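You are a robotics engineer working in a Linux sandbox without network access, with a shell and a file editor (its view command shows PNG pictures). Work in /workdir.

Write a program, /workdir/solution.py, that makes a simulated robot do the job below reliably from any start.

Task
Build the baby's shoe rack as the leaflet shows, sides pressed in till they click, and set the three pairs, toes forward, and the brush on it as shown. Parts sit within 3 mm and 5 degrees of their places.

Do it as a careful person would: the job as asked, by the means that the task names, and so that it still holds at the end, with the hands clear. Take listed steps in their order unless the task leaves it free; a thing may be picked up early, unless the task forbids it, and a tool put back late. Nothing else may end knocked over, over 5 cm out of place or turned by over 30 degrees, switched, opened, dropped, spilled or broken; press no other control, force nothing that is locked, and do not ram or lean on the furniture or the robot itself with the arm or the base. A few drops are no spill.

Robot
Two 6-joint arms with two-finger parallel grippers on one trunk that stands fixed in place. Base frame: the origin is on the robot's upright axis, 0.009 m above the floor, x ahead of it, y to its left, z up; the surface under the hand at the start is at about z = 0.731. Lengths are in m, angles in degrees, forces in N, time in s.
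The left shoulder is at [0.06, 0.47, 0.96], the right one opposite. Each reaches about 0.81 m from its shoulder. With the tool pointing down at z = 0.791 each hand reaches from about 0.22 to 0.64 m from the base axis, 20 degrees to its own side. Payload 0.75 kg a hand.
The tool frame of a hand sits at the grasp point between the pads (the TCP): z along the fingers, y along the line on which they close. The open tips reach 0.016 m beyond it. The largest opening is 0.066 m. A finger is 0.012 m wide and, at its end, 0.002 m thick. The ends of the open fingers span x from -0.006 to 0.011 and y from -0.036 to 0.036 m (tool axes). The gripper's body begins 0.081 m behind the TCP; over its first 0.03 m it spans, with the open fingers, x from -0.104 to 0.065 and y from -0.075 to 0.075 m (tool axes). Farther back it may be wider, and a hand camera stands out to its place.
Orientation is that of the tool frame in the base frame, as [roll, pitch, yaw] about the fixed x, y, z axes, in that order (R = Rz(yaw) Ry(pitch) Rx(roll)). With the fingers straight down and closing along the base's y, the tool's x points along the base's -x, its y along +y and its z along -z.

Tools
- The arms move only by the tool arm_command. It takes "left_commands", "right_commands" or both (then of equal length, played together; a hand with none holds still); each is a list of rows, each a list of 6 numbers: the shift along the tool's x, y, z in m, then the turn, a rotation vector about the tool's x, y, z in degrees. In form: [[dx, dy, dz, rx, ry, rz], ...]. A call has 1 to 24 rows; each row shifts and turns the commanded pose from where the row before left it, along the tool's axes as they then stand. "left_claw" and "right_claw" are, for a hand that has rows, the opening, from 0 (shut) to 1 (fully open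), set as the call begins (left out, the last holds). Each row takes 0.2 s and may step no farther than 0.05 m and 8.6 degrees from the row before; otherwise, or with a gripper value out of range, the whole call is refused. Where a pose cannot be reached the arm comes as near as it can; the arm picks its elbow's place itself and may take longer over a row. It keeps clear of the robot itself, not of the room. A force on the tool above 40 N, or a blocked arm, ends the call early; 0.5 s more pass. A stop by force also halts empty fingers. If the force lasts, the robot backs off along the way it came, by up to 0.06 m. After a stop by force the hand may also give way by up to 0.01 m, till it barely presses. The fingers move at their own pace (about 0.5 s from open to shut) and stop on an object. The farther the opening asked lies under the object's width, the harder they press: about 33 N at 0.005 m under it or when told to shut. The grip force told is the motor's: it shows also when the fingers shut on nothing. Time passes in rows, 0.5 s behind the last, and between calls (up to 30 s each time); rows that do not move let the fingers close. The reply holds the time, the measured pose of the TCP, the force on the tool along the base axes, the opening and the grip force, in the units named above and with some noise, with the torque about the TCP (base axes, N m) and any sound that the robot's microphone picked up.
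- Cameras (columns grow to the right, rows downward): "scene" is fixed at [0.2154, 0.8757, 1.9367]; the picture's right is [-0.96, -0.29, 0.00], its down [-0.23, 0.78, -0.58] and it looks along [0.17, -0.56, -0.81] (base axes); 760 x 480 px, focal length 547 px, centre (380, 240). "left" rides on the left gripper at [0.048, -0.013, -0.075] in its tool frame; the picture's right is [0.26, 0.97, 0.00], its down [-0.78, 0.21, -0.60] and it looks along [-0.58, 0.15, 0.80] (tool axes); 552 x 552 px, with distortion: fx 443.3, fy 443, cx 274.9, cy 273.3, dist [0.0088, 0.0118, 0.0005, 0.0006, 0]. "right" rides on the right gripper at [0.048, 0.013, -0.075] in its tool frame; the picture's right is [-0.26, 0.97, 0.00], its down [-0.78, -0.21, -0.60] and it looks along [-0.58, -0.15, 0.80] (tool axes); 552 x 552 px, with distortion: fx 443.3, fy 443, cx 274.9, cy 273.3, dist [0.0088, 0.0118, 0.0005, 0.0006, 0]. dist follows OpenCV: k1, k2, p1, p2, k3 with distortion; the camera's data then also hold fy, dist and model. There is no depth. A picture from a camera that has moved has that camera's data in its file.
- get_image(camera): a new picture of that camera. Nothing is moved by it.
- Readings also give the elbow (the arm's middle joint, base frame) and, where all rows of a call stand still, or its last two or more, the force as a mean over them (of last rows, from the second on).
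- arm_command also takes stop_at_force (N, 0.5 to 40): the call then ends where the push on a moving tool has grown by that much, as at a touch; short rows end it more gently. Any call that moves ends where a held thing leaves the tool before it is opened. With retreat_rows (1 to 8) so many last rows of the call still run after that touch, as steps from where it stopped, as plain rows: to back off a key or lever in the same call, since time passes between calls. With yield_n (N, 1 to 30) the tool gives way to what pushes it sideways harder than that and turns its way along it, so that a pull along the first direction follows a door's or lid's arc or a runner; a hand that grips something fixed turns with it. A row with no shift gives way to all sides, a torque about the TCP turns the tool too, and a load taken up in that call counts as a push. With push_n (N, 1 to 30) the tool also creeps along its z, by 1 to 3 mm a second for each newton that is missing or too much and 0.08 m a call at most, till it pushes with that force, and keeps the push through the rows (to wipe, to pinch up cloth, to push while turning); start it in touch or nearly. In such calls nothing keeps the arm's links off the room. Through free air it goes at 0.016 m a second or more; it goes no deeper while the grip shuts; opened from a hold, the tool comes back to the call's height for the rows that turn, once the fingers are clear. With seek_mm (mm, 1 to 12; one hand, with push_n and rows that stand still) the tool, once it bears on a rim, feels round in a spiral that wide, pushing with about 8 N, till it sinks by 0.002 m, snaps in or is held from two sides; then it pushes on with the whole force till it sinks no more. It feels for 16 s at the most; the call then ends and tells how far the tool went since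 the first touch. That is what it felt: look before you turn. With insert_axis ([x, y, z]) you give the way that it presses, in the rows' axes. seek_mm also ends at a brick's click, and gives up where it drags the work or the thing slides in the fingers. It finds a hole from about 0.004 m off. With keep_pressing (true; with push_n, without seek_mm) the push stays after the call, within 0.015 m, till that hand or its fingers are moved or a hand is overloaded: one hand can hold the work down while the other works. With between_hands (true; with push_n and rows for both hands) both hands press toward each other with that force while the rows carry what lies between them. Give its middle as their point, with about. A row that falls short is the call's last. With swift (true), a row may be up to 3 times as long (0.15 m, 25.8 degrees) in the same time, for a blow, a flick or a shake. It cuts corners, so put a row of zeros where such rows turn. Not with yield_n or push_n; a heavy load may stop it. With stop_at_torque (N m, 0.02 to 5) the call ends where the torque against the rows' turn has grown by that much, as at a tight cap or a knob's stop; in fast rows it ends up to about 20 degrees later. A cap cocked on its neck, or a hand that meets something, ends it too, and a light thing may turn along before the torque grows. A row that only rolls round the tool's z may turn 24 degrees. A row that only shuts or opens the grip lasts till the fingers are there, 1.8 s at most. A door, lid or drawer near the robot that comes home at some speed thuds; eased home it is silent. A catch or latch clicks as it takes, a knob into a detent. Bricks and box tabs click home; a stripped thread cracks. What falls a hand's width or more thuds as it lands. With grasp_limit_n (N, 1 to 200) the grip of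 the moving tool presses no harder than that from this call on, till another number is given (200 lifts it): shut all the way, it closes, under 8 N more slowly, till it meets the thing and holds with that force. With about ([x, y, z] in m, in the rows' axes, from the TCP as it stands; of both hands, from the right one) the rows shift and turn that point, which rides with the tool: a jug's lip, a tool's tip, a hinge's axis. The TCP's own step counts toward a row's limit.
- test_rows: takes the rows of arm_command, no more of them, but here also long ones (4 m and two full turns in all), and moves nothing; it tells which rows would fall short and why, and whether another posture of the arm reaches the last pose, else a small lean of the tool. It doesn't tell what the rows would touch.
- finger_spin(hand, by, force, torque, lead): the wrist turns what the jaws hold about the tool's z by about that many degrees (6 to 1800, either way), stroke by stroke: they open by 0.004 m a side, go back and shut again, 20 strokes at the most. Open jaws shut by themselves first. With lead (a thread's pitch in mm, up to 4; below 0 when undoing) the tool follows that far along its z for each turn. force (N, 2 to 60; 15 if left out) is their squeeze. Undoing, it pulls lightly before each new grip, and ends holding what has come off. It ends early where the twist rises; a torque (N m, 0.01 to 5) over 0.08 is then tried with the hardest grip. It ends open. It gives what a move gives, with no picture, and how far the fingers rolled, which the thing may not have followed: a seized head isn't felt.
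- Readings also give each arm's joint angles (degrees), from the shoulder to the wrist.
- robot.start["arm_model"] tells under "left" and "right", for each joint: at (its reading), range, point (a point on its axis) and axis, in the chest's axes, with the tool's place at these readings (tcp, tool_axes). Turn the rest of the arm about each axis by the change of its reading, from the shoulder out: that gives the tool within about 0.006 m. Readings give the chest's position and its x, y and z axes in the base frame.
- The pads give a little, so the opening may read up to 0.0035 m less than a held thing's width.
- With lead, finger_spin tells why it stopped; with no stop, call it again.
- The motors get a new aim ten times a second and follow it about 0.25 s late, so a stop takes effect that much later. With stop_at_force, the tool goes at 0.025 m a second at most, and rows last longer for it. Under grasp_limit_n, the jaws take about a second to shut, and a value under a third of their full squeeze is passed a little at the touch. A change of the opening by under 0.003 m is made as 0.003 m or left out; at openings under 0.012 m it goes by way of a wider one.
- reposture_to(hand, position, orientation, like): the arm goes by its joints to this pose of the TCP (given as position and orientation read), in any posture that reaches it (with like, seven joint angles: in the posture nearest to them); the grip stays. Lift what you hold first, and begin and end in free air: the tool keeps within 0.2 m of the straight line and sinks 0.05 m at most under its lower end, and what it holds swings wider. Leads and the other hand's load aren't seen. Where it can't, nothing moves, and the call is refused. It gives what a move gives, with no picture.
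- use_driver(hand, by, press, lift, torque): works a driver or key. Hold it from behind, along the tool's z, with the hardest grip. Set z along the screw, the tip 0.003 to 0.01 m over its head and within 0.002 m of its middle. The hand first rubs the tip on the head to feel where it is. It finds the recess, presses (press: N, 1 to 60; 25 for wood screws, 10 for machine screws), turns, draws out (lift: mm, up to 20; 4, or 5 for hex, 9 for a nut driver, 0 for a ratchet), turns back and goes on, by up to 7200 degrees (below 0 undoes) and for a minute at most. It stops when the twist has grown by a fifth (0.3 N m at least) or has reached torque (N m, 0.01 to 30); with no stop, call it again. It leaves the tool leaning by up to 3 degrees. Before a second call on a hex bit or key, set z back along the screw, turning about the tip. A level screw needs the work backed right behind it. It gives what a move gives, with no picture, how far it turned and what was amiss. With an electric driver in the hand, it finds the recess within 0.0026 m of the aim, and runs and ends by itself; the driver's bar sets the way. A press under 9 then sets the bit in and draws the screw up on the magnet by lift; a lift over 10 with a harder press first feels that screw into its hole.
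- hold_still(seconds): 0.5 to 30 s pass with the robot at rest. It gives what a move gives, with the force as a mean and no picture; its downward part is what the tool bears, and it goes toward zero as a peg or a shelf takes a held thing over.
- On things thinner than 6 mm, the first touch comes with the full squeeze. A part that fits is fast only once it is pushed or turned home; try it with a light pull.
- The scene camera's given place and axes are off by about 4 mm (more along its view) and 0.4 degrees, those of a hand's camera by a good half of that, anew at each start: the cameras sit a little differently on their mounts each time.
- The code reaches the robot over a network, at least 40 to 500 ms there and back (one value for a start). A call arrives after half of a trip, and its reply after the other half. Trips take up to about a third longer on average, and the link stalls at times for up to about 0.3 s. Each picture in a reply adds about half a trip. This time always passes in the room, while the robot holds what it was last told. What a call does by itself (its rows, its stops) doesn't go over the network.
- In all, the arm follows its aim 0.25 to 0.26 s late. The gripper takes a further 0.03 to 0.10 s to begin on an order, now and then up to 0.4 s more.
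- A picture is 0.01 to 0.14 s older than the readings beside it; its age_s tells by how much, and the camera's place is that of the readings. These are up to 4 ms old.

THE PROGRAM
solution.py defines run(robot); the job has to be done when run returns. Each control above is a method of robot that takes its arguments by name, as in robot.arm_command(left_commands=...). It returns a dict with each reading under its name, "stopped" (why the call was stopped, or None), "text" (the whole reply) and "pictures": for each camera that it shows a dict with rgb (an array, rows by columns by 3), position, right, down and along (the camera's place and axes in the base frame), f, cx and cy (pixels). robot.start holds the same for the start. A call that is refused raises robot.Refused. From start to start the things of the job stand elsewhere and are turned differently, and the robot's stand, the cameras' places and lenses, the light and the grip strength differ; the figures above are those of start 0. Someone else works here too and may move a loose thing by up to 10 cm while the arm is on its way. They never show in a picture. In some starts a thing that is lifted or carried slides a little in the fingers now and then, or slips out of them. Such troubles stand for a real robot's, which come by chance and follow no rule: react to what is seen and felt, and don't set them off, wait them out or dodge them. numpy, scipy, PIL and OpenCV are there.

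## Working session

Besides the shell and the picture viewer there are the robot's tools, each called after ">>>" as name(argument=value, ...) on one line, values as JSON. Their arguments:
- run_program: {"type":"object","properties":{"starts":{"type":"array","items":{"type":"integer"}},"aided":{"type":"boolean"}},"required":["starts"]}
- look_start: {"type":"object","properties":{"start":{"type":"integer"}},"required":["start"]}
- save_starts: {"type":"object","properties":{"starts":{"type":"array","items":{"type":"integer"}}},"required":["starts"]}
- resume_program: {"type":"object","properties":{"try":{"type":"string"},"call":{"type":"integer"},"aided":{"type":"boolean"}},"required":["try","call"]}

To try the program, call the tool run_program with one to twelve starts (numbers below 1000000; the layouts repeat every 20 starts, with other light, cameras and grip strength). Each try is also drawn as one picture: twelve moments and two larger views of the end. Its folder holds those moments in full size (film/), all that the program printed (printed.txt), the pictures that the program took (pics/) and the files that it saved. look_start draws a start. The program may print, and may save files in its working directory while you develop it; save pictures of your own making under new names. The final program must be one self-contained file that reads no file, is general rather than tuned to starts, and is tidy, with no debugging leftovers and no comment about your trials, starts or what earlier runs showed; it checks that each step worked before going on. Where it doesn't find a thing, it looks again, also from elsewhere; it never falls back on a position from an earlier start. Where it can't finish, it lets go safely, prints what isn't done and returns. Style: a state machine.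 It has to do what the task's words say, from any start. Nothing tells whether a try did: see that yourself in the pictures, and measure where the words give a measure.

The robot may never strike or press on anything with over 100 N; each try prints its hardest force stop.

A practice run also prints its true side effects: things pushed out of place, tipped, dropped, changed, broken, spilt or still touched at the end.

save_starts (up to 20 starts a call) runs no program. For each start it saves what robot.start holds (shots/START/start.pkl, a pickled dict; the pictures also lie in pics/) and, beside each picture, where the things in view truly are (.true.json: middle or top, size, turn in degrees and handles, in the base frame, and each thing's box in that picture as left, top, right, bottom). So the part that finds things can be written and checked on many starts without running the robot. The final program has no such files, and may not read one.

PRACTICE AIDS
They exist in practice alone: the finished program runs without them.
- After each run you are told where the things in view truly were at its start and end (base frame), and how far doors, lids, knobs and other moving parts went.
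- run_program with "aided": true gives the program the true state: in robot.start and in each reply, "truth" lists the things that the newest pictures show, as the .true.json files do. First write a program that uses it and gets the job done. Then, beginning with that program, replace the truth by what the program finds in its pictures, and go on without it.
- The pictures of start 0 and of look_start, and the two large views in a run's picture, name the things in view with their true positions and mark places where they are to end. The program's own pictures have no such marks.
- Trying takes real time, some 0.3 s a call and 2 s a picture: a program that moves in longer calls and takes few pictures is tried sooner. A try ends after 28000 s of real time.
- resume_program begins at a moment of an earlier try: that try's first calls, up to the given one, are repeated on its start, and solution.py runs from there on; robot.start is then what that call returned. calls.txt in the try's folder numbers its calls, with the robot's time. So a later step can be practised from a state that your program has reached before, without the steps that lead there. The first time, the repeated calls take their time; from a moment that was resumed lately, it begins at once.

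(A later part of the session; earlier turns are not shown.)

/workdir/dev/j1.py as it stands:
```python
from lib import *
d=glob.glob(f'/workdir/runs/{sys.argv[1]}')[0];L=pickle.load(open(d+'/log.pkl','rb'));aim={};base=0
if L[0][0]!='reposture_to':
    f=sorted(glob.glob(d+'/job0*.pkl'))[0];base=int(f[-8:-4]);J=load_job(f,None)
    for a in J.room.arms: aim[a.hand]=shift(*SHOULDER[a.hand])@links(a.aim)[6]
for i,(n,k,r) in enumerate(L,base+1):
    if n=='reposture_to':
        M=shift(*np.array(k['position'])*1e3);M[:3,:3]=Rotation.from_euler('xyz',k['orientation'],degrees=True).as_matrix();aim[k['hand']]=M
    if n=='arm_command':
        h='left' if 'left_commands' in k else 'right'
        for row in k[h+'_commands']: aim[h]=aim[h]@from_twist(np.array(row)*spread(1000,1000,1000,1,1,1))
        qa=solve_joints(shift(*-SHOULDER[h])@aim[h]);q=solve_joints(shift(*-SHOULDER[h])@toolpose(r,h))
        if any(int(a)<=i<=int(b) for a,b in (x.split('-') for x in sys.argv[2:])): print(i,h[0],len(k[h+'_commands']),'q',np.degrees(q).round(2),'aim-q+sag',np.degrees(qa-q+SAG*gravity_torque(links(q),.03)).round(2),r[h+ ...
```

View /workdir/runs/019_start6/film.png

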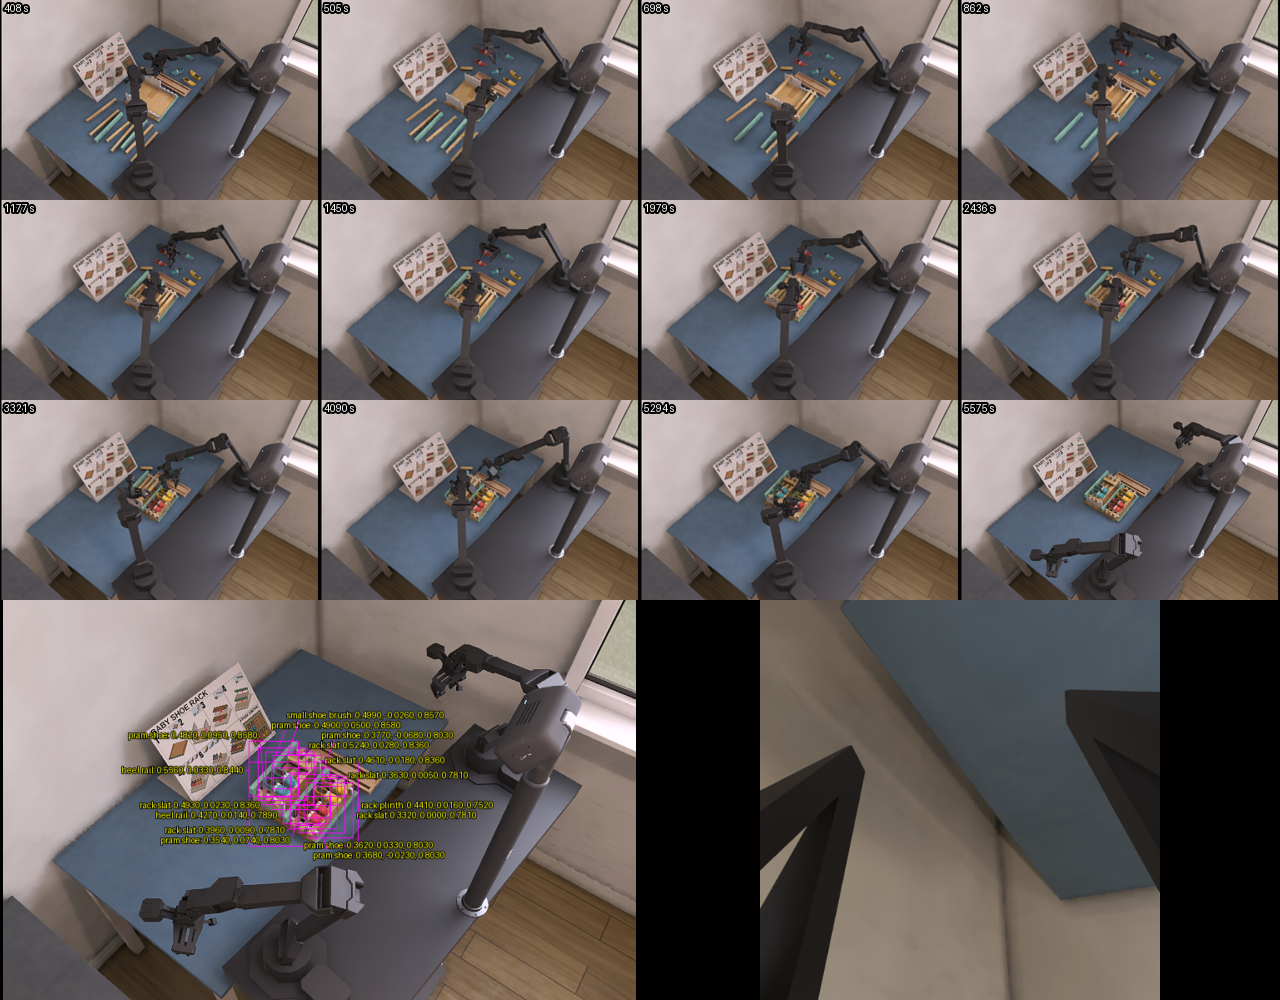

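```bash
cd /workdir; diff /tmp/src_v1/50_arm.py src/50_arm.py; cat runs/019_start6/printed.txt | tail -30
```

```text
9a10
> RUN_UP = np.array([0.4, 0.7, 0.9, 0.7, 0.9, 0.7]) * DEG
87c88,89
<         self.held = None
---
>         self.held = self.grasp = None
>         self.synced = False
108c110
<         self.target = self.aim = q
---
>         self.target, self.aim, self.synced = q, q, True
125,126c127
<                 self.target = self.aim = self.tool.q
<                 self.room.unsynced.add(self)
---
>                 self.target, self.aim, self.synced = self.tool.q, self.tool.q, False
144a146,148
>     def holds(self):
>         return abs(self.gap + 1 - self.grasp.width) < max(5, 0.33 * self.grasp.width)
> 
158c162
<     def glide(self, goal, step=8.0, **options):
---
>     def glide(self, goal, step=16.0, **options):
165c169
<     def home_in(self, goal, points, tolerance, tries=6):
---
>     def home_in(self, goal, points, tolerance, tries=5):
168c172
<         Each joint makes a run-up from the same side every time, so its friction repeats.
---
>         Each joint makes a run-up in one step and from the same side every time, so its friction repeats.
172c176
<         back = np.where(back < 0, -1, 1) * np.maximum(np.abs(back), 0.55 * DEG)
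---
>         back = np.where(back < 0, -1, 1) * np.maximum(np.abs(back), RUN_UP)
174c178
<             self.follow([q + share * back for share in (1, 1, 1, 0.65, 0.35, 0.12, 0)], pause=2)
---
>             self.follow([q + back] * 3 + [q], pause=2)
placed 17 moves 69 troubles 6
```

```bash
cd /workdir; grep -v view runs/019_start6/notes.txt | sed -n 1,75p | cut -c1-200
```

```text
[399] == pick t=0 cpu=2 slat 8 left lean-0 roll-8 at[0. 0. 6.] cost 2.78 from [228. 307. -0.] SLOT [ -0. -46. 30.]
[406]  home 1 0.67 q2 139
[408] take hover miss [ 0.65 -0.15 -0.08] at grasp [ 0.55 -0.07 1.23 0.38 0.24 -0.23] [ 0.06 -0.62 0.74]
[409] closed 15.20 of 16.52
[411] in hand [ 0.69 -0.79 3.85 0.05 -0.28 -0.22] 1.46 gap 15.20
[414] in hand [ 3.26 -0.97 5.24 0.18 -0.19 -0.16] 1.65 gap 15.20
[418] inspected [ 1.15 -0.9 4.87 0.56 -0.64 -0.08] 0.42
[424]  home 5 0.90 q2 55
[426] in hand [ 1.28 -0.78 4.94 1.1 -0.69 -0.03] 0.55 gap 15.20
[426] over [[ 0.72 -0.72 -0.05] [ 0.7 -0.54 0.66]]
[430] lowered 2.21 [ 1.6 0.29 2.21 0.23 -0.38 0.02] [-0.29 0.44 3.8 ]
[435] PLACED slat [ 1.87 0.73 -0.28 1.88 -0.07 -0.09] 0.52
[435] == pick t=929 cpu=4 rail 11 left lean40 roll0 at[ 0. 0. 22.] cost 1.78 from [488. 365. 0.] SLOT [ 0. 116. 85.]
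[443]  home 2 0.50 q2 103
[445] take hover miss [-0.12 0.47 0.37] at grasp [ 1.03 -2.14 -0.83 0.36 0.15 0.16] [-1.59 -0.04 0.94]
[446] closed 15.20 of 16.00
[448] in hand [ 0.35 0.68 -1.89 1.26 -0.09 -0.26] 5.15 gap 15.20
[450] in hand [ 0.31 0.68 -1.77 1.26 -0.3 -0.25] 5.53 gap 15.20
[454] inspected [ 0.31 1.27 -0.97 2.71 -0.04 -0.18] 0.37
[460]  home 5 1.59 q2 54
[462] in hand [ 0.3 1.14 -0.77 2.5 0.04 -0.13] 0.47 gap 15.20
[462] over [[-1.45 0.41 0.56] [-1.4 -0.21 0.38]]
[468]  home 5 1.00 q2 54
[470] in hand [ 0.2 1.06 -0.62 2.36 0.05 -0.09] 0.45 gap 15.20
[470] over [[-0.53 -0.26 0.82] [-0.45 -1.26 0.95]]
[476]  home 5 3.43 q2 54
[478] in hand [ 0.12 1.01 -0.54 2.26 0.6 -0.02] 0.44 gap 15.20
[478] over [[ 0.68 -2.99 -3.2 ] [ 0.74 -3.79 -4.37]]
[481] lowered 0.38 [-0.7 0.53 0.38 0.03 -0.06 0.13] [0.56 0.46 1.72]
[486] PLACED rail [-0.14 -0.75 -0.55 -1.93 0.18 -0.1 ] 0.48
[486] == pick t=1010 cpu=7 rail 12 left lean-0 roll-8 at[ 0. -0. 21.] cost 2.77 from [333. 291. 0.] SLOT [ -0. -14. 30.]
[495]  home 3 0.94 q2 130
[497] take hover miss [-0.71 0.57 -0.11] at grasp [-0.54 1.1 -0.74 -0.08 0.15 0.1 ] [ 0.24 -0.29 1.06]
[498] closed 15.20 of 16.56
[500] in hand [-0.47 0.28 0.87 -1.32 0.71 0.1 ] 1.59 gap 15.20
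[503] in hand [-1.07 0.11 1. -1.74 0.6 0.08] 1.69 gap 15.20
[507] inspected [-1.4 -2.31 1.13 -6.35 0.53 0.09] 0.37
[513]  home 5 2.60 q2 40
[515] in hand [-1.44 -2.46 1.28 -6.69 0.54 0.1 ] 0.50 gap 15.20
[515] over [[-1.11 -2.56 -1.1 ] [-1.19 -1.34 -0.43]]
[521]  home 5 1.76 q2 38
[523] in hand [-1.45 -2.53 1.28 -6.83 0.63 0.1 ] 0.50 gap 15.20
[523] over [[-0.33 -0.67 -4.01] [-0.34 -0.46 -3.07]]
[529]  home 5 5.42 q2 39
[531] in hand [-1.61 -2.58 1.3 -6.93 1.4 -0.01] 0.49 gap 15.20
[531] over [[-1.77 -5.61 -2.77] [-1.84 -4.54 -3.74]]
[535] lower 0.75 1.92 h 7.67 [-1.4 3.95 7.66 0.21 -0.19 -0.27] [-2.66 2.37 8.51]
[536] lower 1.50 2.17 h 7.58 [-1.39 3.73 7.58 0.21 -0.09 -0.27] [-1.98 2.14 8.57]
[537] lower 2.25 2.08 h 7.36 [-1.55 3.57 7.36 0.21 -0.2 -0.36] [-5.65 5.73 7.91]
[538] lower 3.00 1.86 h 7.19 [-1.52 3.23 7.19 0.21 0. -0.38] [-4.21 3.51 6.84]
[538] lowered 7.19 [-1.52 3.23 7.19 0.21 0. -0.38] [-4.21 3.51 6.84]
[538] TROUBLE insert the rail doesn't go in
[540] == carry t=1117 cpu=9 rail 12 left lean-1 roll-1 at[ 1. 0. 20.] cost 6.28 from [422. 23. 76.] to [513. 410. 0.]
[541] in hand [-1.51 -2.52 1.8 -6.96 2.52 -0.16] 2.00 gap 15.20
[543] in hand [-1.51 -2.63 1.1 -6.96 2.14 -0.12] 2.80 gap 15.20
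[547]  home 3 1.60 q2 92
[549] in hand [-1.46 -2.58 1.48 -7. 2.36 -0.14] 2.82 gap 15.20
[549] over [[-1.6 -0.52 -0.02] [-1.54 -0.53 -0.76]]
[551] lowered 0.19 [-1.37 0.85 0.19 0.08 0.11 -0.15] [-1.22 0.4 3.72]
[556] LEFT rail [-2.81 1.2 -0.01 0.01 0. -0.34] 0.89
[556] == pick t=1142 cpu=10 rail 12 left lean-0 roll-8 at[ 0. -0. 21.] cost 2.79 from [511. 412. -0.] SLOT [ -0. -14. 30.]
[563]  home 1 0.98 q2 90
[565] take hover miss [ 0.62 0.6 -1.17] at grasp [-0.95 0.47 0.32 -0.08 -0.08 0.03] [ 0.6 -0.07 0.98]
[566] closed 15.20 of 16.56
[568] in hand [-1.02 0.43 3.59 -0.45 -0.88 0.17] 2.11 gap 15.20
[570] in hand [-1.05 0.52 2.9 -0.7 -2.04 -0.06] 2.91 gap 15.20
[576] inspected [-0.56 -1.59 1.73 -6.76 -0.2 0.04] 0.32
[582]  home 5 1.27 q2 41
[584] in hand [-0.33 -2.13 0.97 -6.81 -0.47 0.37] 0.52 gap 15.20
[584] over [[-1.72 0.85 -1.28] [-1.6 -0.69 -0.01]]
[590]  home 5 2.92 q2 40
[592] in hand [-0.02 -2.26 0.87 -6.92 -0.13 0.32] 0.54 gap 15.20
[592] over [[ 1.45 -2.31 -1.02] [ 1.4 -1.55 -2.3 ]]
[598]  home 5 3.41 q2 39
[600] in hand [ 0.15 -2.36 0.95 -7.06 -0.05 0.31] 0.57 gap 15.20
```

```bash
cd /workdir/dev; python3 j1.py '019*' 505-535; cat lib.py
```

```text
506 r 16 q [ 13.88  32.76 111.12  93.24  71.89   0.12] aim-q+sag [ 0.28  0.54 -0.66  0.12  0.09  0.39] [-2.1, -1.1, 1.5] 0.0659
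508 l 1 q [ -50.39   57.78   38.45    0.57   85.52 -149.45] aim-q+sag [ 0.51  0.59 -0.57 -0.49 -0.01  0.9 ] [-3.3, 4.0, 0.0] 0.0152
509 l 6 q [ -50.33   58.15   39.36    0.11   84.41 -148.86] aim-q+sag [ 0.45  0.42 -0.14  0.3   0.26 -0.22] [0.9, -1.6, -0.6] 0.0152
510 l 6 q [ -50.54   57.57   40.18    0.78   84.35 -149.44] aim-q+sag [ 0.52  0.96 -0.94 -0.08  0.54  0.07] [0.9, -0.8, 0.9] 0.0152
511 l 6 q [ -50.22   57.85   39.89    0.43   84.34 -149.08] aim-q+sag [ 0.24  0.97 -1.05  0.09  0.68 -0.15] [-1.4, 1.0, -0.2] 0.0152
512 l 6 q [ -50.51   57.54   40.26    0.68   84.12 -149.3 ] aim-q+sag [ 0.41  1.4  -1.64 -0.18  1.03  0.03] [-0.3, 0.4, 1.0] 0.0152
513 l 6 q [ -50.57   57.99   39.81    0.42   84.64 -148.94] aim-q+sag [ 0.49  1.21 -1.19 -0.04  0.74 -0.26] [-0.9, -1.3, 0.2] 0.0152
516 l 1 q [ -50.43   58.35   38.91    0.04   85.51 -148.96] aim-q+sag [ 0.5   0.97 -2.1  -0.29  1.08  0.33] [-1.8, 2.7, -0.2] 0.0152
517 l 6 q [ -50.59   58.94   38.21    0.2    85.52 -149.13] aim-q+sag [ 0.65  0.58 -0.05 -0.13  0.23 -0.01] [-0.2, -0.8, -0.2] 0.0152
518 l 6 q [ -50.22   57.93   40.27    0.     84.13 -148.94] aim-q+sag [ 0.5   1.02 -1.4  -0.04  1.11 -0.08] [1.2, -0.6, 0.0] 0.0152
519 l 6 q [ -50.18   58.06   39.57    0.02   84.92 -149.  ] aim-q+sag [ 0.38  1.11 -1.37 -0.    0.76 -0.05] [0.1, 0.9, 0.2] 0.0152
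520 l 6 q [ -50.31   58.13   38.88   -0.12   85.51 -149.03] aim-q+sag [ 0.43  1.19 -0.71  0.17  0.2  -0.03] [0.2, -0.5, 0.4] 0.0152
521 l 6 q [ -50.4    59.06   38.26    0.21   85.35 -149.05] aim-q+sag [ 0.5   0.37 -0.08 -0.06  0.14  0.01] [-1.8, 1.9, -0.3] 0.0152
524 l 1 q [ -50.31   59.15   37.93   -0.03   85.97 -149.05] aim-q+sag [ 0.44  0.01 -1.27 -0.11  0.58  0.24] [-1.7, 2.0, -1.0] 0.0152
525 l 6 q [ -50.22   58.57   38.97    0.14   85.19 -148.56] aim-q+sag [ 0.35  0.78 -0.95 -0.12  0.52 -0.43] [1.2, -1.5, 0.6] 0.0152
526 l 6 q [ -50.38   57.69   39.74   -0.11   84.73 -149.28] aim-q+sag [ 0.38  1.69 -2.04  0.01  1.18 -0.11] [0.2, -0.7, 0.0] 0.0152
527 l 6 q [ -50.47   58.02   39.93    0.07   84.91 -149.31] aim-q+sag [ 0.49  1.81 -2.23 -0.11  1.32  0.07] [0.0, 0.5, -0.3] 0.0152
528 l 6 q [ -50.52   58.47   39.35   -0.24   85.47 -148.94] aim-q+sag [ 0.6   1.62 -1.65  0.18  0.95 -0.14] [-2.1, 1.2, 1.9] 0.0152
529 l 6 q [ -50.57   58.42   39.48   -0.07   85.3  -149.01] aim-q+sag [ 0.72  1.74 -1.78  0.13  1.09 -0.09] [0.1, -1.4, 10.0] 0.0152
532 l 3 q [ -50.77   59.87   37.92    0.08   85.66 -149.12] aim-q+sag [ 0.63  2.03 -2.73  0.38  1.64 -0.18] [-1.8, -0.4, 1.3] 0.0152
533 l 3 q [ -50.79   60.2    37.57    0.17   85.85 -149.35] aim-q+sag [ 0.66  2.08 -0.85  0.29  0.24  0.02] [-5.7, 4.3, 8.9] 0.0152
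534 l 3 q [ -50.79   60.2    37.57    0.17   85.85 -149.35] aim-q+sag [ 0.66  2.17 -0.74  0.29  0.04  0.02] [-3.3, 3.1, 10.9] 0.0152
535 l 18 q [ -50.81   60.53   36.87    0.3    86.04 -149.28] aim-q+sag [ 0.7   1.84 -1.    0.17  0.12  0.17] [-2.9, 1.9, 9.3] 0.0152
import glob,pickle,time,sys
for f in sorted(glob.glob('/workdir/src/*.py'))+['/workdir/dev/harness.py']: exec(compile(open(f).read(),f,'exec'))
np.set_printoptions(suppress=True,linewidth=170,precision=3)
def fmt(x): return np.r_[x[:3],np.degrees(x[3:])].round(2)
def campose(p):
    M=shift(*np.array(p['position'])*1000);M[:3,:3]=Rotation.from_matrix(np.array([p['right'],p['down'],p['along']]).T).as_matrix();return M
def toolpose(r,h):
    M=shift(*np.array(r[h+'_position'])*1000);M[:3,:3]=Rotation.from_euler('xyz',r[h+'_orientation'],degrees=True).as_matrix();return M
def drawfit(im,f,sc=1):
    for p,h in zip(f.edges.pixel,f.hit): cv2.circle(im,(int((p[0]+.5)*sc),int((p[1]+.5)*sc)),1,(255,0,0) if h else (0,0,255),-1)
def tile(ims,cols,out='/tmp/a.png',sc=1):
    H=max(i.shape[0] for i in ims);W=max(i.shape[1] for i in ims)
    ims=[np.pad(i,((0,H-i.shape[0]),(0,W-i.shape[1]),(0,0))) for i in ims]
    while len(ims)%cols: ims.append(np.zeros_like(ims[0]))
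    cv2.imwrite(out,cv2.resize(np.vstack([np.hstack(ims[i:i+cols]) for i in range(0,len(ims),cols)]),None,fx=sc,fy=sc,interpolation=cv2.INTER_AREA))
class Replay:
    class Refused(Exception): pass
    def __init__(s,run):
        import json
        s.d=f'/workdir/runs/{run}';s.L=pickle.load(open(s.d+'/log.pkl','rb'));s.i=0;fs=sorted(glob.glob(s.d+'/pics/*.png'),key=lambda f:int(f.split('/')[-1].split('_')[0]))[3:];s.f={}
        for i,(n,k,r) in enumerate(s.L):
            if r['pictures']: s.f[i]=fs.pop(0)
        s.start=pickle.load(open(s.d+'/start.pkl' if os.path.exists(s.d+'/start.pkl') else f'/workdir/shots/{run.split("start")[1]}/start.pkl','rb'))
    def __getattr__(s,name):
        def call(**k):
            n,kk,r=s.L[s.i];assert n==name,(s.i,n,name)
            r={**r,'pictures':{c:{**p,'rgb':cv2.imread(s.f[s.i])[:,:,::-1]} for c,p in r['pictures'].items()}}
            s.i+=1;return r
        return call
import json
def truth(n):
    T={}
    for c in ['scene','left','right']:
        for t in json.load(open(f'/workdir/shots/{n%20}/pics/000_{c}.true.json'))['things']: T[(t['name'],tuple(t['centre']))]=t
    return list(T.values())
def mosaic(R,views,z=0,cell=2.5,parts=True):
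    P=np.stack(np.broadcast_arrays(np.arange(1050,100,-cell)[:,None],np.arange(800,-750,-cell)[None],float(z)),-1);tot=0;W=1e-12
    for v in views:
        p=apply(inverse(v.pose),P);px=v.pixels(p);w=(sample(v.clear,px,cv2.INTER_NEAREST)*(p[...,2]>50)*(300*v.pose[2,3]/np.square(p).sum(2))**6)[...,None];tot=tot+w*sample(v.rgb,px);W=W+w
    im=np.uint8(tot/W)[:,:,::-1].copy();f=lambda q:np.int32(np.c_[(800-q[:,1])/cell,(1050-q[:,0])/cell])
    for p in R.parts:
        if p.known and parts: cv2.polylines(im,[cv2.convexHull(f(apply(p.pose,corners(p.shape.bounds))))],True,(255,0,255))
    for x in range(200,1001,100):
        for y in range(-700,801,100): cv2.circle(im,tuple(f(apply(R.base.pose,[[x,y,0]]))[0].tolist()),1,(0,255,255) if y else (0,0,255),-1)
    return im
```

```bash
cd /workdir/dev; python3 j1.py '019*' 399-424 438-476 488-503 536-565 | grep ' l ' | cut -c1-150 | sed 's/aim-q+sag//'
```

```text
400 l 11 q [-41.08   3.52 118.8  -11.53  68.77 -96.32]  [ 0.52 -0.16 -0.3  -0.18  0.42  0.75] [1.1, -1.3, -0.4] 0.0659
402 l 21 q [-38.45   3.24 137.33  -9.    47.71  52.43]  [ 0.52 -0.49  0.23 -0.   -0.01  0.62] [0.7, -1.3, -0.6] 0.0659
404 l 1 q [-38.45   3.22 137.32  -8.99  47.73  52.42]  [ 0.52 -0.48  0.23 -0.01 -0.03  0.62] [1.1, -1.2, -0.3] 0.03
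405 l 3 q [-38.35  10.79 138.67 -10.9   39.55  54.83]  [ 0.55  0.27  0.22  0.23 -0.18  0.2 ] [1.0, -0.6, 0.9] 0.03
406 l 6 q [-38.26  11.25 139.15 -10.69  38.44  54.85]  [ 0.46  0.62 -0.19 -0.16  0.04  0.42] [0.7, -0.2, 0.5] 0.03
408 l 3 q [-38.26  15.38 139.28 -11.59  34.59  56.  ]  [ 0.48  0.35 -0.15 -0.28 -0.1   0.46] [0.4, -0.3, 0.3] 0.03
409 l 4 q [-38.21  15.42 139.24 -11.72  34.54  56.17]  [ 0.44  0.31 -0.11 -0.15 -0.05  0.29] [-0.1, -0.2, 0.2] 0.0152
410 l 8 q [-38.31   3.28 137.31  -9.18  47.71  52.61]  [ 0.43 -0.58 -0.71  0.21  0.32  0.04] [-0.6, 0.2, -2.9] 0.0152
412 l 24 q [ -52.56   38.5    63.59    4.     78.81 -122.12]  [ 0.12  0.56 -0.91 -0.03  0.14 -0.11] [-2.1, 3.6, -0.6] 0.0152
413 l 8 q [ -55.26   48.51   53.91    6.31   76.83 -155.86]  [ 0.12  0.74 -0.31  0.06  0.43  0.03] [0.6, -0.8, -0.1] 0.0152
415 l 3 q [ -55.07   50.09   57.1     6.41   71.97 -156.12]  [ 0.58  0.67 -0.22 -0.05  0.41 -0.14] [-0.5, 0.0, 0.5] 0.0152
419 l 1 q [ -55.03   51.45   55.42    6.05   72.78 -156.11]  [ 0.39  0.77 -1.17 -0.2   0.54  0.5 ] [-1.9, 3.1, -0.2] 0.0152
420 l 6 q [ -55.09   52.12   55.22    6.24   72.45 -156.25]  [ 0.56  0.41  0.16 -0.06  0.12  0.08] [1.0, 0.5, 0.6] 0.0152
421 l 6 q [ -54.92   51.74   55.84    5.87   72.33 -155.7 ]  [ 0.33  0.48  0.06  0.26  0.19 -0.39] [0.8, -0.4, -0.1] 0.0152
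422 l 6 q [ -55.33   51.48   55.94    6.37   72.66 -156.31]  [ 0.63  0.78 -0.08 -0.1  -0.11 -0.02] [0.0, -0.8, 0.6] 0.0152
423 l 6 q [ -54.79   51.58   56.08    6.3    72.2  -155.99]  [ 0.17  0.83 -0.31 -0.11  0.22 -0.27] [0.8, -0.7, 0.2] 0.0152
424 l 6 q [ -55.16   51.97   55.42    6.     72.61 -156.15]  [ 0.39  0.54  0.19  0.14 -0.1  -0.19] [-0.4, -0.3, 0.2] 0.0152
438 l 7 q [  4.85  29.42 103.13 -51.09  59.97 -60.73]  [ 0.03  0.71 -0.96 -0.26  0.33  0.44] [-1.9, 0.1, 1.0] 0.0655
440 l 1 q [  4.83  29.39 103.15 -51.49  59.93 -60.1 ]  [ 0.05  0.74 -0.98  0.14  0.36 -0.2 ] [-1.1, 0.0, 0.6] 0.0296
441 l 3 q [  4.83  34.34 103.36 -53.87  56.84 -55.8 ]  [-0.01  0.66 -0.18 -0.12  0.    0.25] [-0.3, 0.9, 1.4] 0.0296
442 l 6 q [  4.64  34.87 103.22 -54.    56.33 -55.24]  [-0.26  0.69 -0.88 -0.29  0.19  0.21] [-1.1, 0.0, 1.4] 0.0296
443 l 6 q [  4.51  34.86 103.2  -53.79  56.61 -55.7 ]  [-0.28  0.73 -0.8  -0.53  0.08  0.56] [-2.0, 0.8, 1.1] 0.0296
445 l 3 q [  4.5   37.58 102.86 -55.78  54.97 -52.68]  [-0.28  0.75 -0.72 -0.    0.25  0.  ] [-1.6, -0.2, 1.2] 0.0296
446 l 4 q [  4.5   37.54 102.85 -55.42  55.18 -52.7 ]  [-0.29  0.78 -0.7  -0.37  0.04  0.02] [-1.5, -1.3, 0.1] 0.0152
447 l 8 q [  4.41  29.52 103.24 -51.08  60.02 -60.92]  [-0.08 -0.54 -1.09 -0.02  0.51  0.02] [-0.3, 0.4, -2.0] 0.0152
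449 l 17 q [ -32.32   48.33   49.23  -35.29   60.31 -118.12]  [ 0.69  1.   -0.89 -0.28  0.75  0.13] [0.7, 0.3, 0.8] 0.0152
451 l 3 q [ -32.07   50.06   51.94  -37.33   57.01 -115.17]  [ 0.63  0.63 -0.09 -0.48  0.17  0.73] [-1.2, 0.3, -0.3] 0.0152
455 l 1 q [ -32.08   50.02   53.72  -37.07   54.6  -113.69]  [ 0.19 -0.73 -0.01 -0.17  0.18  0.63] [3.4, -2.0, -2.0] 0.0152
456 l 6 q [ -32.06   50.01   54.19  -37.29   54.02 -113.31]  [ 0.65  0.69 -0.2  -0.51  0.33  0.66] [-1.0, -0.3, -1.0] 0.0152
457 l 6 q [ -31.65   49.86   54.16  -37.53   54.02 -112.96]  [ 0.67  0.92 -0.41 -0.45  0.48  0.75] [0.1, -0.5, 0.3] 0.0152
458 l 6 q [ -31.54   50.07   54.15  -37.68   54.22 -112.22]  [ 0.56  0.82 -0.51 -0.27  0.35  0.05] [-1.4, 1.7, -0.5] 0.0152
459 l 6 q [ -31.4    50.17   54.02  -37.81   54.27 -112.43]  [ 0.38  0.73 -0.47 -0.04  0.27 -0.03] [0.5, 0.0, -0.9] 0.0152
460 l 6 q [ -31.55   49.85   54.29  -37.41   54.09 -112.96]  [ 0.42  1.01 -0.78 -0.29  0.41  0.3 ] [1.0, 0.0, -0.2] 0.0152
463 l 1 q [ -31.54   50.04   52.95  -36.87   55.17 -113.68]  [ 0.39  0.29 -1.19 -0.24  0.42 -0.06] [-2.6, 0.9, -0.8] 0.0152
464 l 6 q [ -31.6    50.24   53.17  -37.18   54.61 -113.5 ]  [ 0.45  0.92 -0.16 -0.49  0.29  0.66] [0.9, -0.2, -0.5] 0.0152
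465 l 6 q [ -31.69   50.25   53.9   -37.67   54.31 -112.68]  [ 0.53  0.93 -0.48 -0.24  0.49  0.25] [0.5, -0.9, 0.2] 0.0152
466 l 6 q [ -31.72   50.38   53.83  -37.66   54.45 -113.07]  [ 0.6   0.81 -0.57 -0.12  0.45  0.44] [-0.3, 0.0, -0.8] 0.0152
467 l 6 q [ -31.47   50.39   53.44  -37.55   54.87 -112.82]  [ 0.39  0.75 -0.29 -0.12  0.07  0.18] [0.3, 0.0, 0.1] 0.0152
468 l 6 q [ -31.7    49.87   54.13  -37.19   54.15 -113.27]  [ 0.55  1.21 -0.91 -0.43  0.63  0.51] [0.1, -0.6, -0.1] 0.0152
471 l 1 q [ -31.71   49.98   52.86  -36.78   55.5  -113.7 ]  [ 0.63 -0.04 -1.28 -0.43  0.35  0.08] [0.5, 0.2, -0.7] 0.0152
472 l 6 q [ -31.62   50.12   53.56  -37.31   54.65 -113.22]  [ 0.55  1.24 -0.73 -0.46  0.49  0.51] [-0.5, -0.4, -0.1] 0.0152
473 l 6 q [ -31.5    50.09   54.52  -38.04   54.29 -112.18]  [ 0.47  1.51 -1.81  0.1   0.91 -0.43] [-0.5, 0.8, -0.3] 0.0152
474 l 6 q [ -31.64   50.39   54.02  -37.7    54.71 -113.11]  [ 0.57  1.35 -1.34  0.05  0.7   0.04] [0.7, -0.7, 1.0] 0.0152
475 l 6 q [ -31.59   50.59   53.69  -37.71   54.95 -112.75]  [ 0.55  1.14 -1.01  0.16  0.47 -0.32] [0.6, -0.6, 0.7] 0.0152
476 l 6 q [ -31.84   50.37   54.08  -37.37   54.29 -113.36]  [ 0.8   1.26 -1.4  -0.07  1.02  0.12] [0.0, 1.0, 0.4] 0.0152
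489 l 13 q [ -35.44    8.12  126.89    7.54   42.99 -139.77]  [ 0.09 -0.79  0.23  0.05 -0.17 -0.12] [1.2, -1.3, -0.1] 0.0659
491 l 1 q [ -35.58    7.94  127.17    7.91   42.71 -140.29]  [ 0.23 -0.62 -0.05 -0.32  0.11  0.4 ] [1.4, -0.8, -0.6] 0.0311
492 l 3 q [ -35.56   13.47  128.64    8.82   35.67 -141.35]  [ 0.19  0.78 -0.09  0.36 -0.   -0.45] [0.7, -0.6, 0.9] 0.0311
493 l 6 q [ -35.47   14.55  128.48    9.36   35.04 -142.24]  [ 0.57  0.37  0.18  0.04 -0.15  0.18] [-0.8, 0.1, 0.1] 0.0311
494 l 6 q [ -35.59   13.33  129.99    9.2    33.73 -141.34]  [ 0.61  0.62 -0.42 -0.07  0.22 -0.02] [-0.7, 0.3, 1.6] 0.0311
495 l 6 q [ -35.51   13.46  129.65    9.06   33.89 -141.44]  [ 0.55  0.62 -0.38  0.02  0.25 -0.03] [-0.2, 0.2, 1.0] 0.0311
497 l 3 q [ -35.53   16.71  130.01   10.01   30.32 -142.58]  [ 0.58  0.74 -0.36  0.32  0.12 -0.33] [0.3, -0.5, 1.0] 0.0311
498 l 4 q [ -35.5    16.74  130.16   10.73   29.93 -143.49]  [ 0.55  0.71 -0.51 -0.4   0.5   0.57] [0.2, -0.9, 3.9] 0.0152
499 l 8 q [ -35.54    6.9   127.6     7.22   42.05 -139.51]  [ 0.52 -0.39 -0.98 -0.31  0.24  0.82] [-0.6, -0.3, -2.5] 0.0152
502 l 17 q [ -52.31   52.32   40.63    4.78   85.73 -150.77]  [ 0.38  0.58 -0.25 -0.08  0.06 -0.25] [0.4, -0.6, -0.7] 0.0152
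536 l 18 q [ -50.77   60.43   37.08    0.25   85.83 -149.24]  [ 0.54  1.92 -1.23  0.21  0.35 -0.01] [-1.6, 1.1, 10.3] 0.0152
537 l 18 q [ -50.79   60.69   36.61    0.31   86.13 -149.16]  [ 0.55  1.67 -0.75  0.15  0.04 -0.04] [-6.2, 5.5, 8.4] 0.0152
538 l 18 q [ -50.72   60.46   37.1     0.21   85.7  -149.08]  [ 0.51  1.91 -1.23  0.25  0.44 -0.08] [-4.3, 3.4, 7.6] 0.0152
539 l 3 q [ -50.72   60.46   37.1     0.21   85.7  -149.08]  [ 0.51  1.91 -1.23  0.25  0.44 -0.08] [-4.1, 3.5, 7.2] 0.0152
540 l 8 q [ -50.78   60.15   30.2     0.48   94.72 -149.05]  [ 0.5  -0.28 -2.65 -0.07  1.33  0.51] [0.0, -0.7, -2.2] 0.0152
542 l 23 q [-6.9  31.17 89.31 -2.72 60.82 -1.77]  [ 0.22  0.42  0.29 -0.24 -0.15  0.58] [0.2, 0.2, -0.5] 0.0152
544 l 3 q [-6.9  36.01 90.95 -2.79 54.35 -1.37]  [ 0.22  0.77 -0.14 -0.27  0.31  0.39] [0.8, -0.5, -0.7] 0.0152
545 l 6 q [-7.18 36.26 91.21 -2.82 53.94 -1.61]  [ 0.08  0.97 -0.32 -0.25  0.19  0.65] [-0.3, 0.8, 0.5] 0.0152
546 l 6 q [-6.99 35.97 91.41 -3.03 53.05 -0.87]  [-0.15  0.58 -0.08 -0.04  0.25  0.17] [0.1, 0.1, 0.4] 0.0152
547 l 6 q [-7.14 35.5  91.97 -2.66 52.85 -1.34]  [-0.1   0.85 -0.52 -0.31  0.47  0.41] [0.7, 1.0, -0.6] 0.0152
550 l 3 q [-7.15 36.06 92.3  -2.69 51.86 -1.3 ]  [-0.12  0.88 -0.48 -0.15  0.29  0.23] [1.1, -0.6, -0.6] 0.0152
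551 l 3 q [-7.18 36.26 92.31 -2.69 51.66 -1.21]  [-0.09  1.1  -0.44 -0.17  0.02  0.2 ] [-0.7, 0.4, 4.2] 0.0152
552 l 2 q [-7.14 36.2  92.39 -2.7  51.73 -1.07]  [ 0.11 -0.34 -0.28  0.11  0.41  0.27] [3.3, 0.3, -0.7] 0.0152
553 l 4 q [-7.17 36.16 92.54 -2.58 51.83 -1.08]  [ 0.14 -0.3  -0.42 -0.01  0.31  0.28] [2.1, -0.8, -0.9] 0.03
554 l 8 q [-7.14 30.03 90.62 -2.22 59.89 -1.33]  [ 0.18 -0.53 -1.31 -0.17  0.55 -0.17] [-0.3, -1.2, -0.5] 0.03
557 l 7 q [ 18.56  12.7  110.99 -33.76  71.96  43.45]  [ 0.3  -0.24 -0.17 -0.47  0.25  0.38] [2.4, 0.0, -1.1] 0.0659
559 l 6 q [ -4.06  30.74  88.57 -10.44  63.59   6.05]  [ 0.07  1.22 -1.38  0.04  0.28 -0.27] [-2.8, 0.0, 0.3] 0.0659
561 l 1 q [ -4.04  30.75  88.59 -10.46  63.46   6.  ]  [ 0.05  1.21 -1.39  0.06  0.42 -0.22] [-2.4, 0.6, 0.7] 0.0311
562 l 3 q [ -4.04  34.5   90.17 -10.98  58.51   7.06]  [ 0.05  1.08 -0.57 -0.24  0.42  0.16] [0.2, -0.4, 0.8] 0.0311
563 l 6 q [ -3.93  35.42  89.7  -11.03  58.13   6.86]  [-0.07  0.6   0.01 -0.24  0.27  0.47] [0.0, -0.6, 0.9] 0.0311
565 l 3 q [ -3.94  37.52  90.07 -11.37  55.59   7.45]  [-0.06  0.72 -0.01 -0.22  0.23  0.41] [0.4, 0.5, 0.8] 0.0311
```

```bash
cd /workdir; cat dev/run_ik.py; cat runs/018_start6/printed.txt | cut -c1-220 | head -40; python3 - <<'E'
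import pickle
for r in ('017','018'):
    L=pickle.load(open(f'/workdir/runs/{r}_start6/log.pkl','rb'))
    print(r,len(L))
    n=0
    for i,(a,k,rep) in enumerate(L):
        if a=='reposture_to':
            n+=1
            if n in(2,5): print(i,rep['t']-L[i-1][2]['t'],rep['text'][:400])
E
```

```text
def run(robot):
    rec = REC[0] = Recorder(robot); R = Room(rec); a = R.arms[0]
    a.reposture(a.rest)
    q0 = np.array([-5, 42, 55, -10, 70, -90]) * DEG; P = links(q0)[6]
    J = lambda x=0, y=0, z=0, r=0: solve_joints(shift(x, y, z) @ P @ turn(2, r * DEG))
    a.reposture(q0)
    def go(tag, path):
        t = rec.t
        for q in path: a.reposture(q)
        e = np.degrees(a.aim - a.tool.q + SAG * gravity_torque(links(a.tool.q)))
        note(tag, e[[1, 2, 4]], (links(a.tool.q)[6] - links(a.aim)[6])[:3, 3], f'{rec.t - t:.1f}')
    for i in range(1, 11): go('Bout', [J(.4 * i)])
    for i in range(1, 9): go('C5', [J(4, z= - 5 * i)])
    back = J(z=10) - q0; back = np.where(back < 0, -1, 1) * np.maximum(np.abs(back), 0.55 * DEG); back += 2 * np.sign(back) * FRICTION
    for i in range(8): go('D', [q0 + back, q0])
    for i in range(4): go('E', [q0 + 1.5 * back, q0 + .2 * back, q0])
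    for i in range(4):
        a.send([q0 + 1.5 * back] * 2, None); go('F', [q0])
    a.send([q0] * 2, None); go('Z', [])
    note(rec.log[-2][2]['text'])Traceback (most recent call last):
  File "<stdin>", line 3, in <module>
FileNotFoundError: [Errno 2] No such file or directory: '/workdir/runs/017_start6/log.pkl'
```

```bash
cd /workdir; cat runs/018_start6/notes.txt | cut -c1-900; cat runs/017_start6/notes.txt | cut -c1-120 | head -70
```

```text
[3] Bout [ 0.97 -1.05 0.39] [ -5.85 1.41 -12.28] 1.1
[4] Bout [ 0.73 -0.52 0.31] [ -4.15 1.31 -11.78] 1.1
[5] Bout [ 0.84 -0.7 0.39] [ -4.55 1.31 -11.68] 1.0
[6] Bout [ 0.95 -0.9 0.47] [ -4.95 1.31 -11.68] 1.1
[7] Bout [ 0.88 -0.7 0.35] [ -4.65 1.01 -11.28] 1.1
[8] Bout [ 0.99 -0.9 0.44] [ -5.05 1.01 -11.28] 1.1
[9] Bout [ 0.93 -0.78 0.4 ] [ -4.75 1.01 -11.28] 1.1
[10] Bout [ 0.89 -0.81 0.46] [ -4.65 1.11 -11.78] 1.2
[11] Bout [ 1. -1.01 0.55] [ -5.05 1.11 -11.78] 1.1
[12] Bout [ 0.76 -0.63 0.4 ] [ -4.25 0.91 -12.08] 1.0
[13] C5 [ 0.78 -0.03 0.22] [-2.55 0.91 -8.58] 1.1
[14] C5 [ 1.03 -0.19 0.45] [-2.25 0.71 -6.78] 1.1
[15] C5 [ 0.63 0.58 -0.2 ] [-1.75 0.81 -6.88] 1.1
[16] C5 [ 0.56 0.82 -0.34] [-1.35 1.11 -6.38] 1.1
[17] C5 [ 0.66 0.67 -0.18] [-1.35 1.11 -6.08] 1.0
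[18] C5 [ 0.74 0.42 -0.12] [-2.15 1.41 -6.68] 1.1
[19] C5 [ 0.54 0.82 -0.29] [-1.35 1.21 -6.58] 1.1
[20] C5 [ 0.41 0.81 -0.36] [-1.85 1.31 -7.98] 1.1
[22] D [ 0.82 0.39 -0.08] [-2.25 -1.79 -5.98] 2.3
[24] D [ 0.66 0.63 -0.26] [-2.05 -2.19 -6.28] 2.3
[26] D [ 0.87 -0.01 0.36] [-2.35 -2.09 -7.38] 2.3
[28] D [0.82 0.24 0.15] [-2.05 -2.29 -6.48] 2.2
[30] D [0.92 0.15 0.16] [-2.35 -2.29 -6.08] 2.2
[32] D [0.85 0.13 0.19] [-2.25 -1.59 -6.78] 2.3
[34] D [ 0.79 0.42 -0.06] [-2.05 -1.89 -5.98] 2.2
[36] D [ 0.54 0.85 -0.45] [-1.85 -1.79 -6.28] 2.3
[39] E [0.79 0.26 0.07] [-2.35 -2.89 -6.68] 3.3
[42] E [ 0.47 0.65 -0.3 ] [-2.25 -2.29 -7.98] 3.4
[45] E [0.82 0.35 0.04] [-2.05 -2.39 -5.98] 3.3
[48] E [0.9 0.09 0.23] [-2.35 -2.19 -6.58] 3.5
[50] F [ 0.77 0.31 -0. ] [-2.15 -1.19 -6.68] 1.2
[52] F [ 0.73 0.43 -0.15] [-2.15 -0.59 -6.58] 1.1
[54] F [0.74 0.38 0.08] [-1.65 -1.09 -6.58] 1.1
[56] F [ 0.71 0.48 -0.12] [-2.05 -1.29 -6.58] 1.1
[57] Z [ 0.7 0.44 -0.06] [-2.05 -1.39 -6.98] 0.0
[57] t: 66.8left_position: [0.6409, 0.385, 0.9082]left_orientation: [-168.1, -9.6, -93.3]left_contact_force: [1.1, 0.5, 0.9]left_moment: [-0.01, 0.03, 0.0]left_finger_gap: 0.0659left_finger_force: 0.1left_joint angles: [5.3, 42.5, 0.0, 55.2, 9.6, 70.2, 90.6]left_elbow: [0.3049, 0.4469, 1.1411]right_position: [0.2719, -0.0985, 1.0765]right_orientation: [-179.0, -0.6, -179.8]right_contact_force: [1.5, 0.0, -0.1]right_moment: [-0.06, -0.02, 0.01]right_finger_gap: 0.0659right_finger_force: 0.0right_joint angles: [60.3, 14.9, 0.0, 67.2, 0.1, 99.1, 60.0]right_elbow: [0.1271, -0.3531, 1.2352]chest position: [0.0001, -0.0, 0.9601]chest axes: [[1.0, 0.0, 0.0], [0.0, 1.0, 0.0], [0.0, 0.0, 1.0]]
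[3] A1 [ 0.86 -0.85 0.3 ] [ -5.45 -12.28]
[4] A1 [ 0.86 -0.85 0.3 ] [ -5.45 -12.28]
[5] A1 [ 0.86 -0.85 0.3 ] [ -5.45 -12.28]
[6] A1 [ 0.86 -0.85 0.3 ] [ -5.45 -12.28]
[7] A8 [ 0.86 -0.85 0.3 ] [ -5.45 -12.28]
[8] A8 [ 0.86 -0.85 0.3 ] [ -5.45 -12.28]
[9] A8 [ 0.86 -0.85 0.3 ] [ -5.45 -12.28]
[10] Bout [ 0.97 -1.05 0.39] [ -5.85 -12.28]
[11] Bout [ 1.08 -1.24 0.47] [ -6.25 -12.28]
[12] Bout [ 0.82 -0.73 0.43] [ -4.55 -11.98]
[13] Bout [ 0.93 -0.93 0.52] [ -4.95 -11.98]
[14] Bout [ 1.04 -1.13 0.61] [ -5.35 -11.98]
[15] Bout [ 0.94 -0.83 0.41] [ -4.85 -11.38]
[16] Bout [ 0.92 -0.94 0.57] [ -4.85 -12.18]
[17] Bout [ 0.86 -0.78 0.47] [ -4.55 -11.98]
[18] Bout [ 0.55 -0.13 0.03] [ -3.75 -11.68]
[19] Bout [ 0.58 -0.18 0.03] [ -3.85 -11.58]
[20] Bin [ 0.48 0.02 -0.06] [ -3.45 -11.58]
[21] Bin [ 0.36 0.23 -0.15] [ -3.05 -11.58]
[22] Bin [ 0.25 0.42 -0.22] [ -2.65 -11.68]
[23] Bin [ 0.14 0.62 -0.31] [ -2.25 -11.68]
[24] Bin [ 0.17 0.59 -0.12] [ -1.65 -11.38]
[25] Bin [ 0.06 0.79 -0.21] [ -1.25 -11.38]
[26] Bin [-0.13 0.69 -0.21] [ -1.85 -13.88]
[27] Bin [-0.18 0.19 0.05] [ -3.05 -17.18]
[28] Bin [-0.29 0.38 -0.04] [ -2.65 -17.18]
[29] Bin [-0.4 0.58 -0.13] [ -2.25 -17.18]
[30] C [-0.23 0.26 0.01] [ -2.95 -17.18]
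[31] C [-0.2 0.33 -0.05] [ -2.95 -16.68]
[32] C [-0.06 0.39 0.05] [ -2.25 -14.78]
[33] C [0.01 0.15 0.13] [ -2.95 -15.38]
[34] C [ 0.06 0.48 -0.14] [ -2.45 -13.18]
[35] C [ 0.15 0.46 -0.12] [ -2.35 -12.28]
[36] C [ 0.23 0.52 -0.13] [ -2.15 -11.18]
[37] C [ 0.38 0.56 -0.13] [-1.75 -9.38]
[38] C5 [ 0.63 0.43 -0.05] [-1.85 -7.58]
[39] C5 [0.86 0.18 0.08] [-2.25 -6.58]
[40] C5 [ 0.67 0.54 -0.07] [-1.55 -6.58]
[41] C5 [0.81 0.26 0.03] [-2.25 -6.58]
[42] C5 [0.85 0.24 0.12] [-2.05 -6.28]
[43] C5 [ 0.7 0.5 -0.09] [-1.85 -6.48]
[43] [-1.03 -1.71 -2.35 0.87 1.91 -1.05]
[44] D [0.98 0. 0.36] [-2.35 -6.28]
[45] D [0.83 0.21 0.3 ] [-1.65 -6.58]
[46] D [0.77 0.13 0.41] [-1.75 -7.58]
[47] D [ 0.41 0.48 -0.19] [-2.65 -9.48]
[48] D [0.43 0.06 0.14] [ -3.35 -11.68]
[49] D [0.43 0. 0. ] [ -4.15 -12.08]
[50] E [ 0.57 0.97 -0.47] [-1.65 -5.38]
[51] E [0.51 0.4 0.02] [-2.15 -8.78]
[52] E [ 0.47 0.78 -0.04] [-0.85 -7.08]
[53] E [ 0.48 0.81 -0.18] [-1.15 -6.98]
[54] E [ 0.52 0.69 -0.05] [-1.25 -7.08]
[55] F [ 0.4 0.4 -0.16] [ -2.95 -10.08]
[56] F [0.46 0.11 0.42] [ -2.05 -10.88]
[57] F [0.46 0.17 0.36] [ -1.95 -10.48]
[58] F [0.41 0.13 0. ] [ -3.35 -11.58]
[59] F [0.48 0.06 0.22] [ -2.85 -11.08]
```

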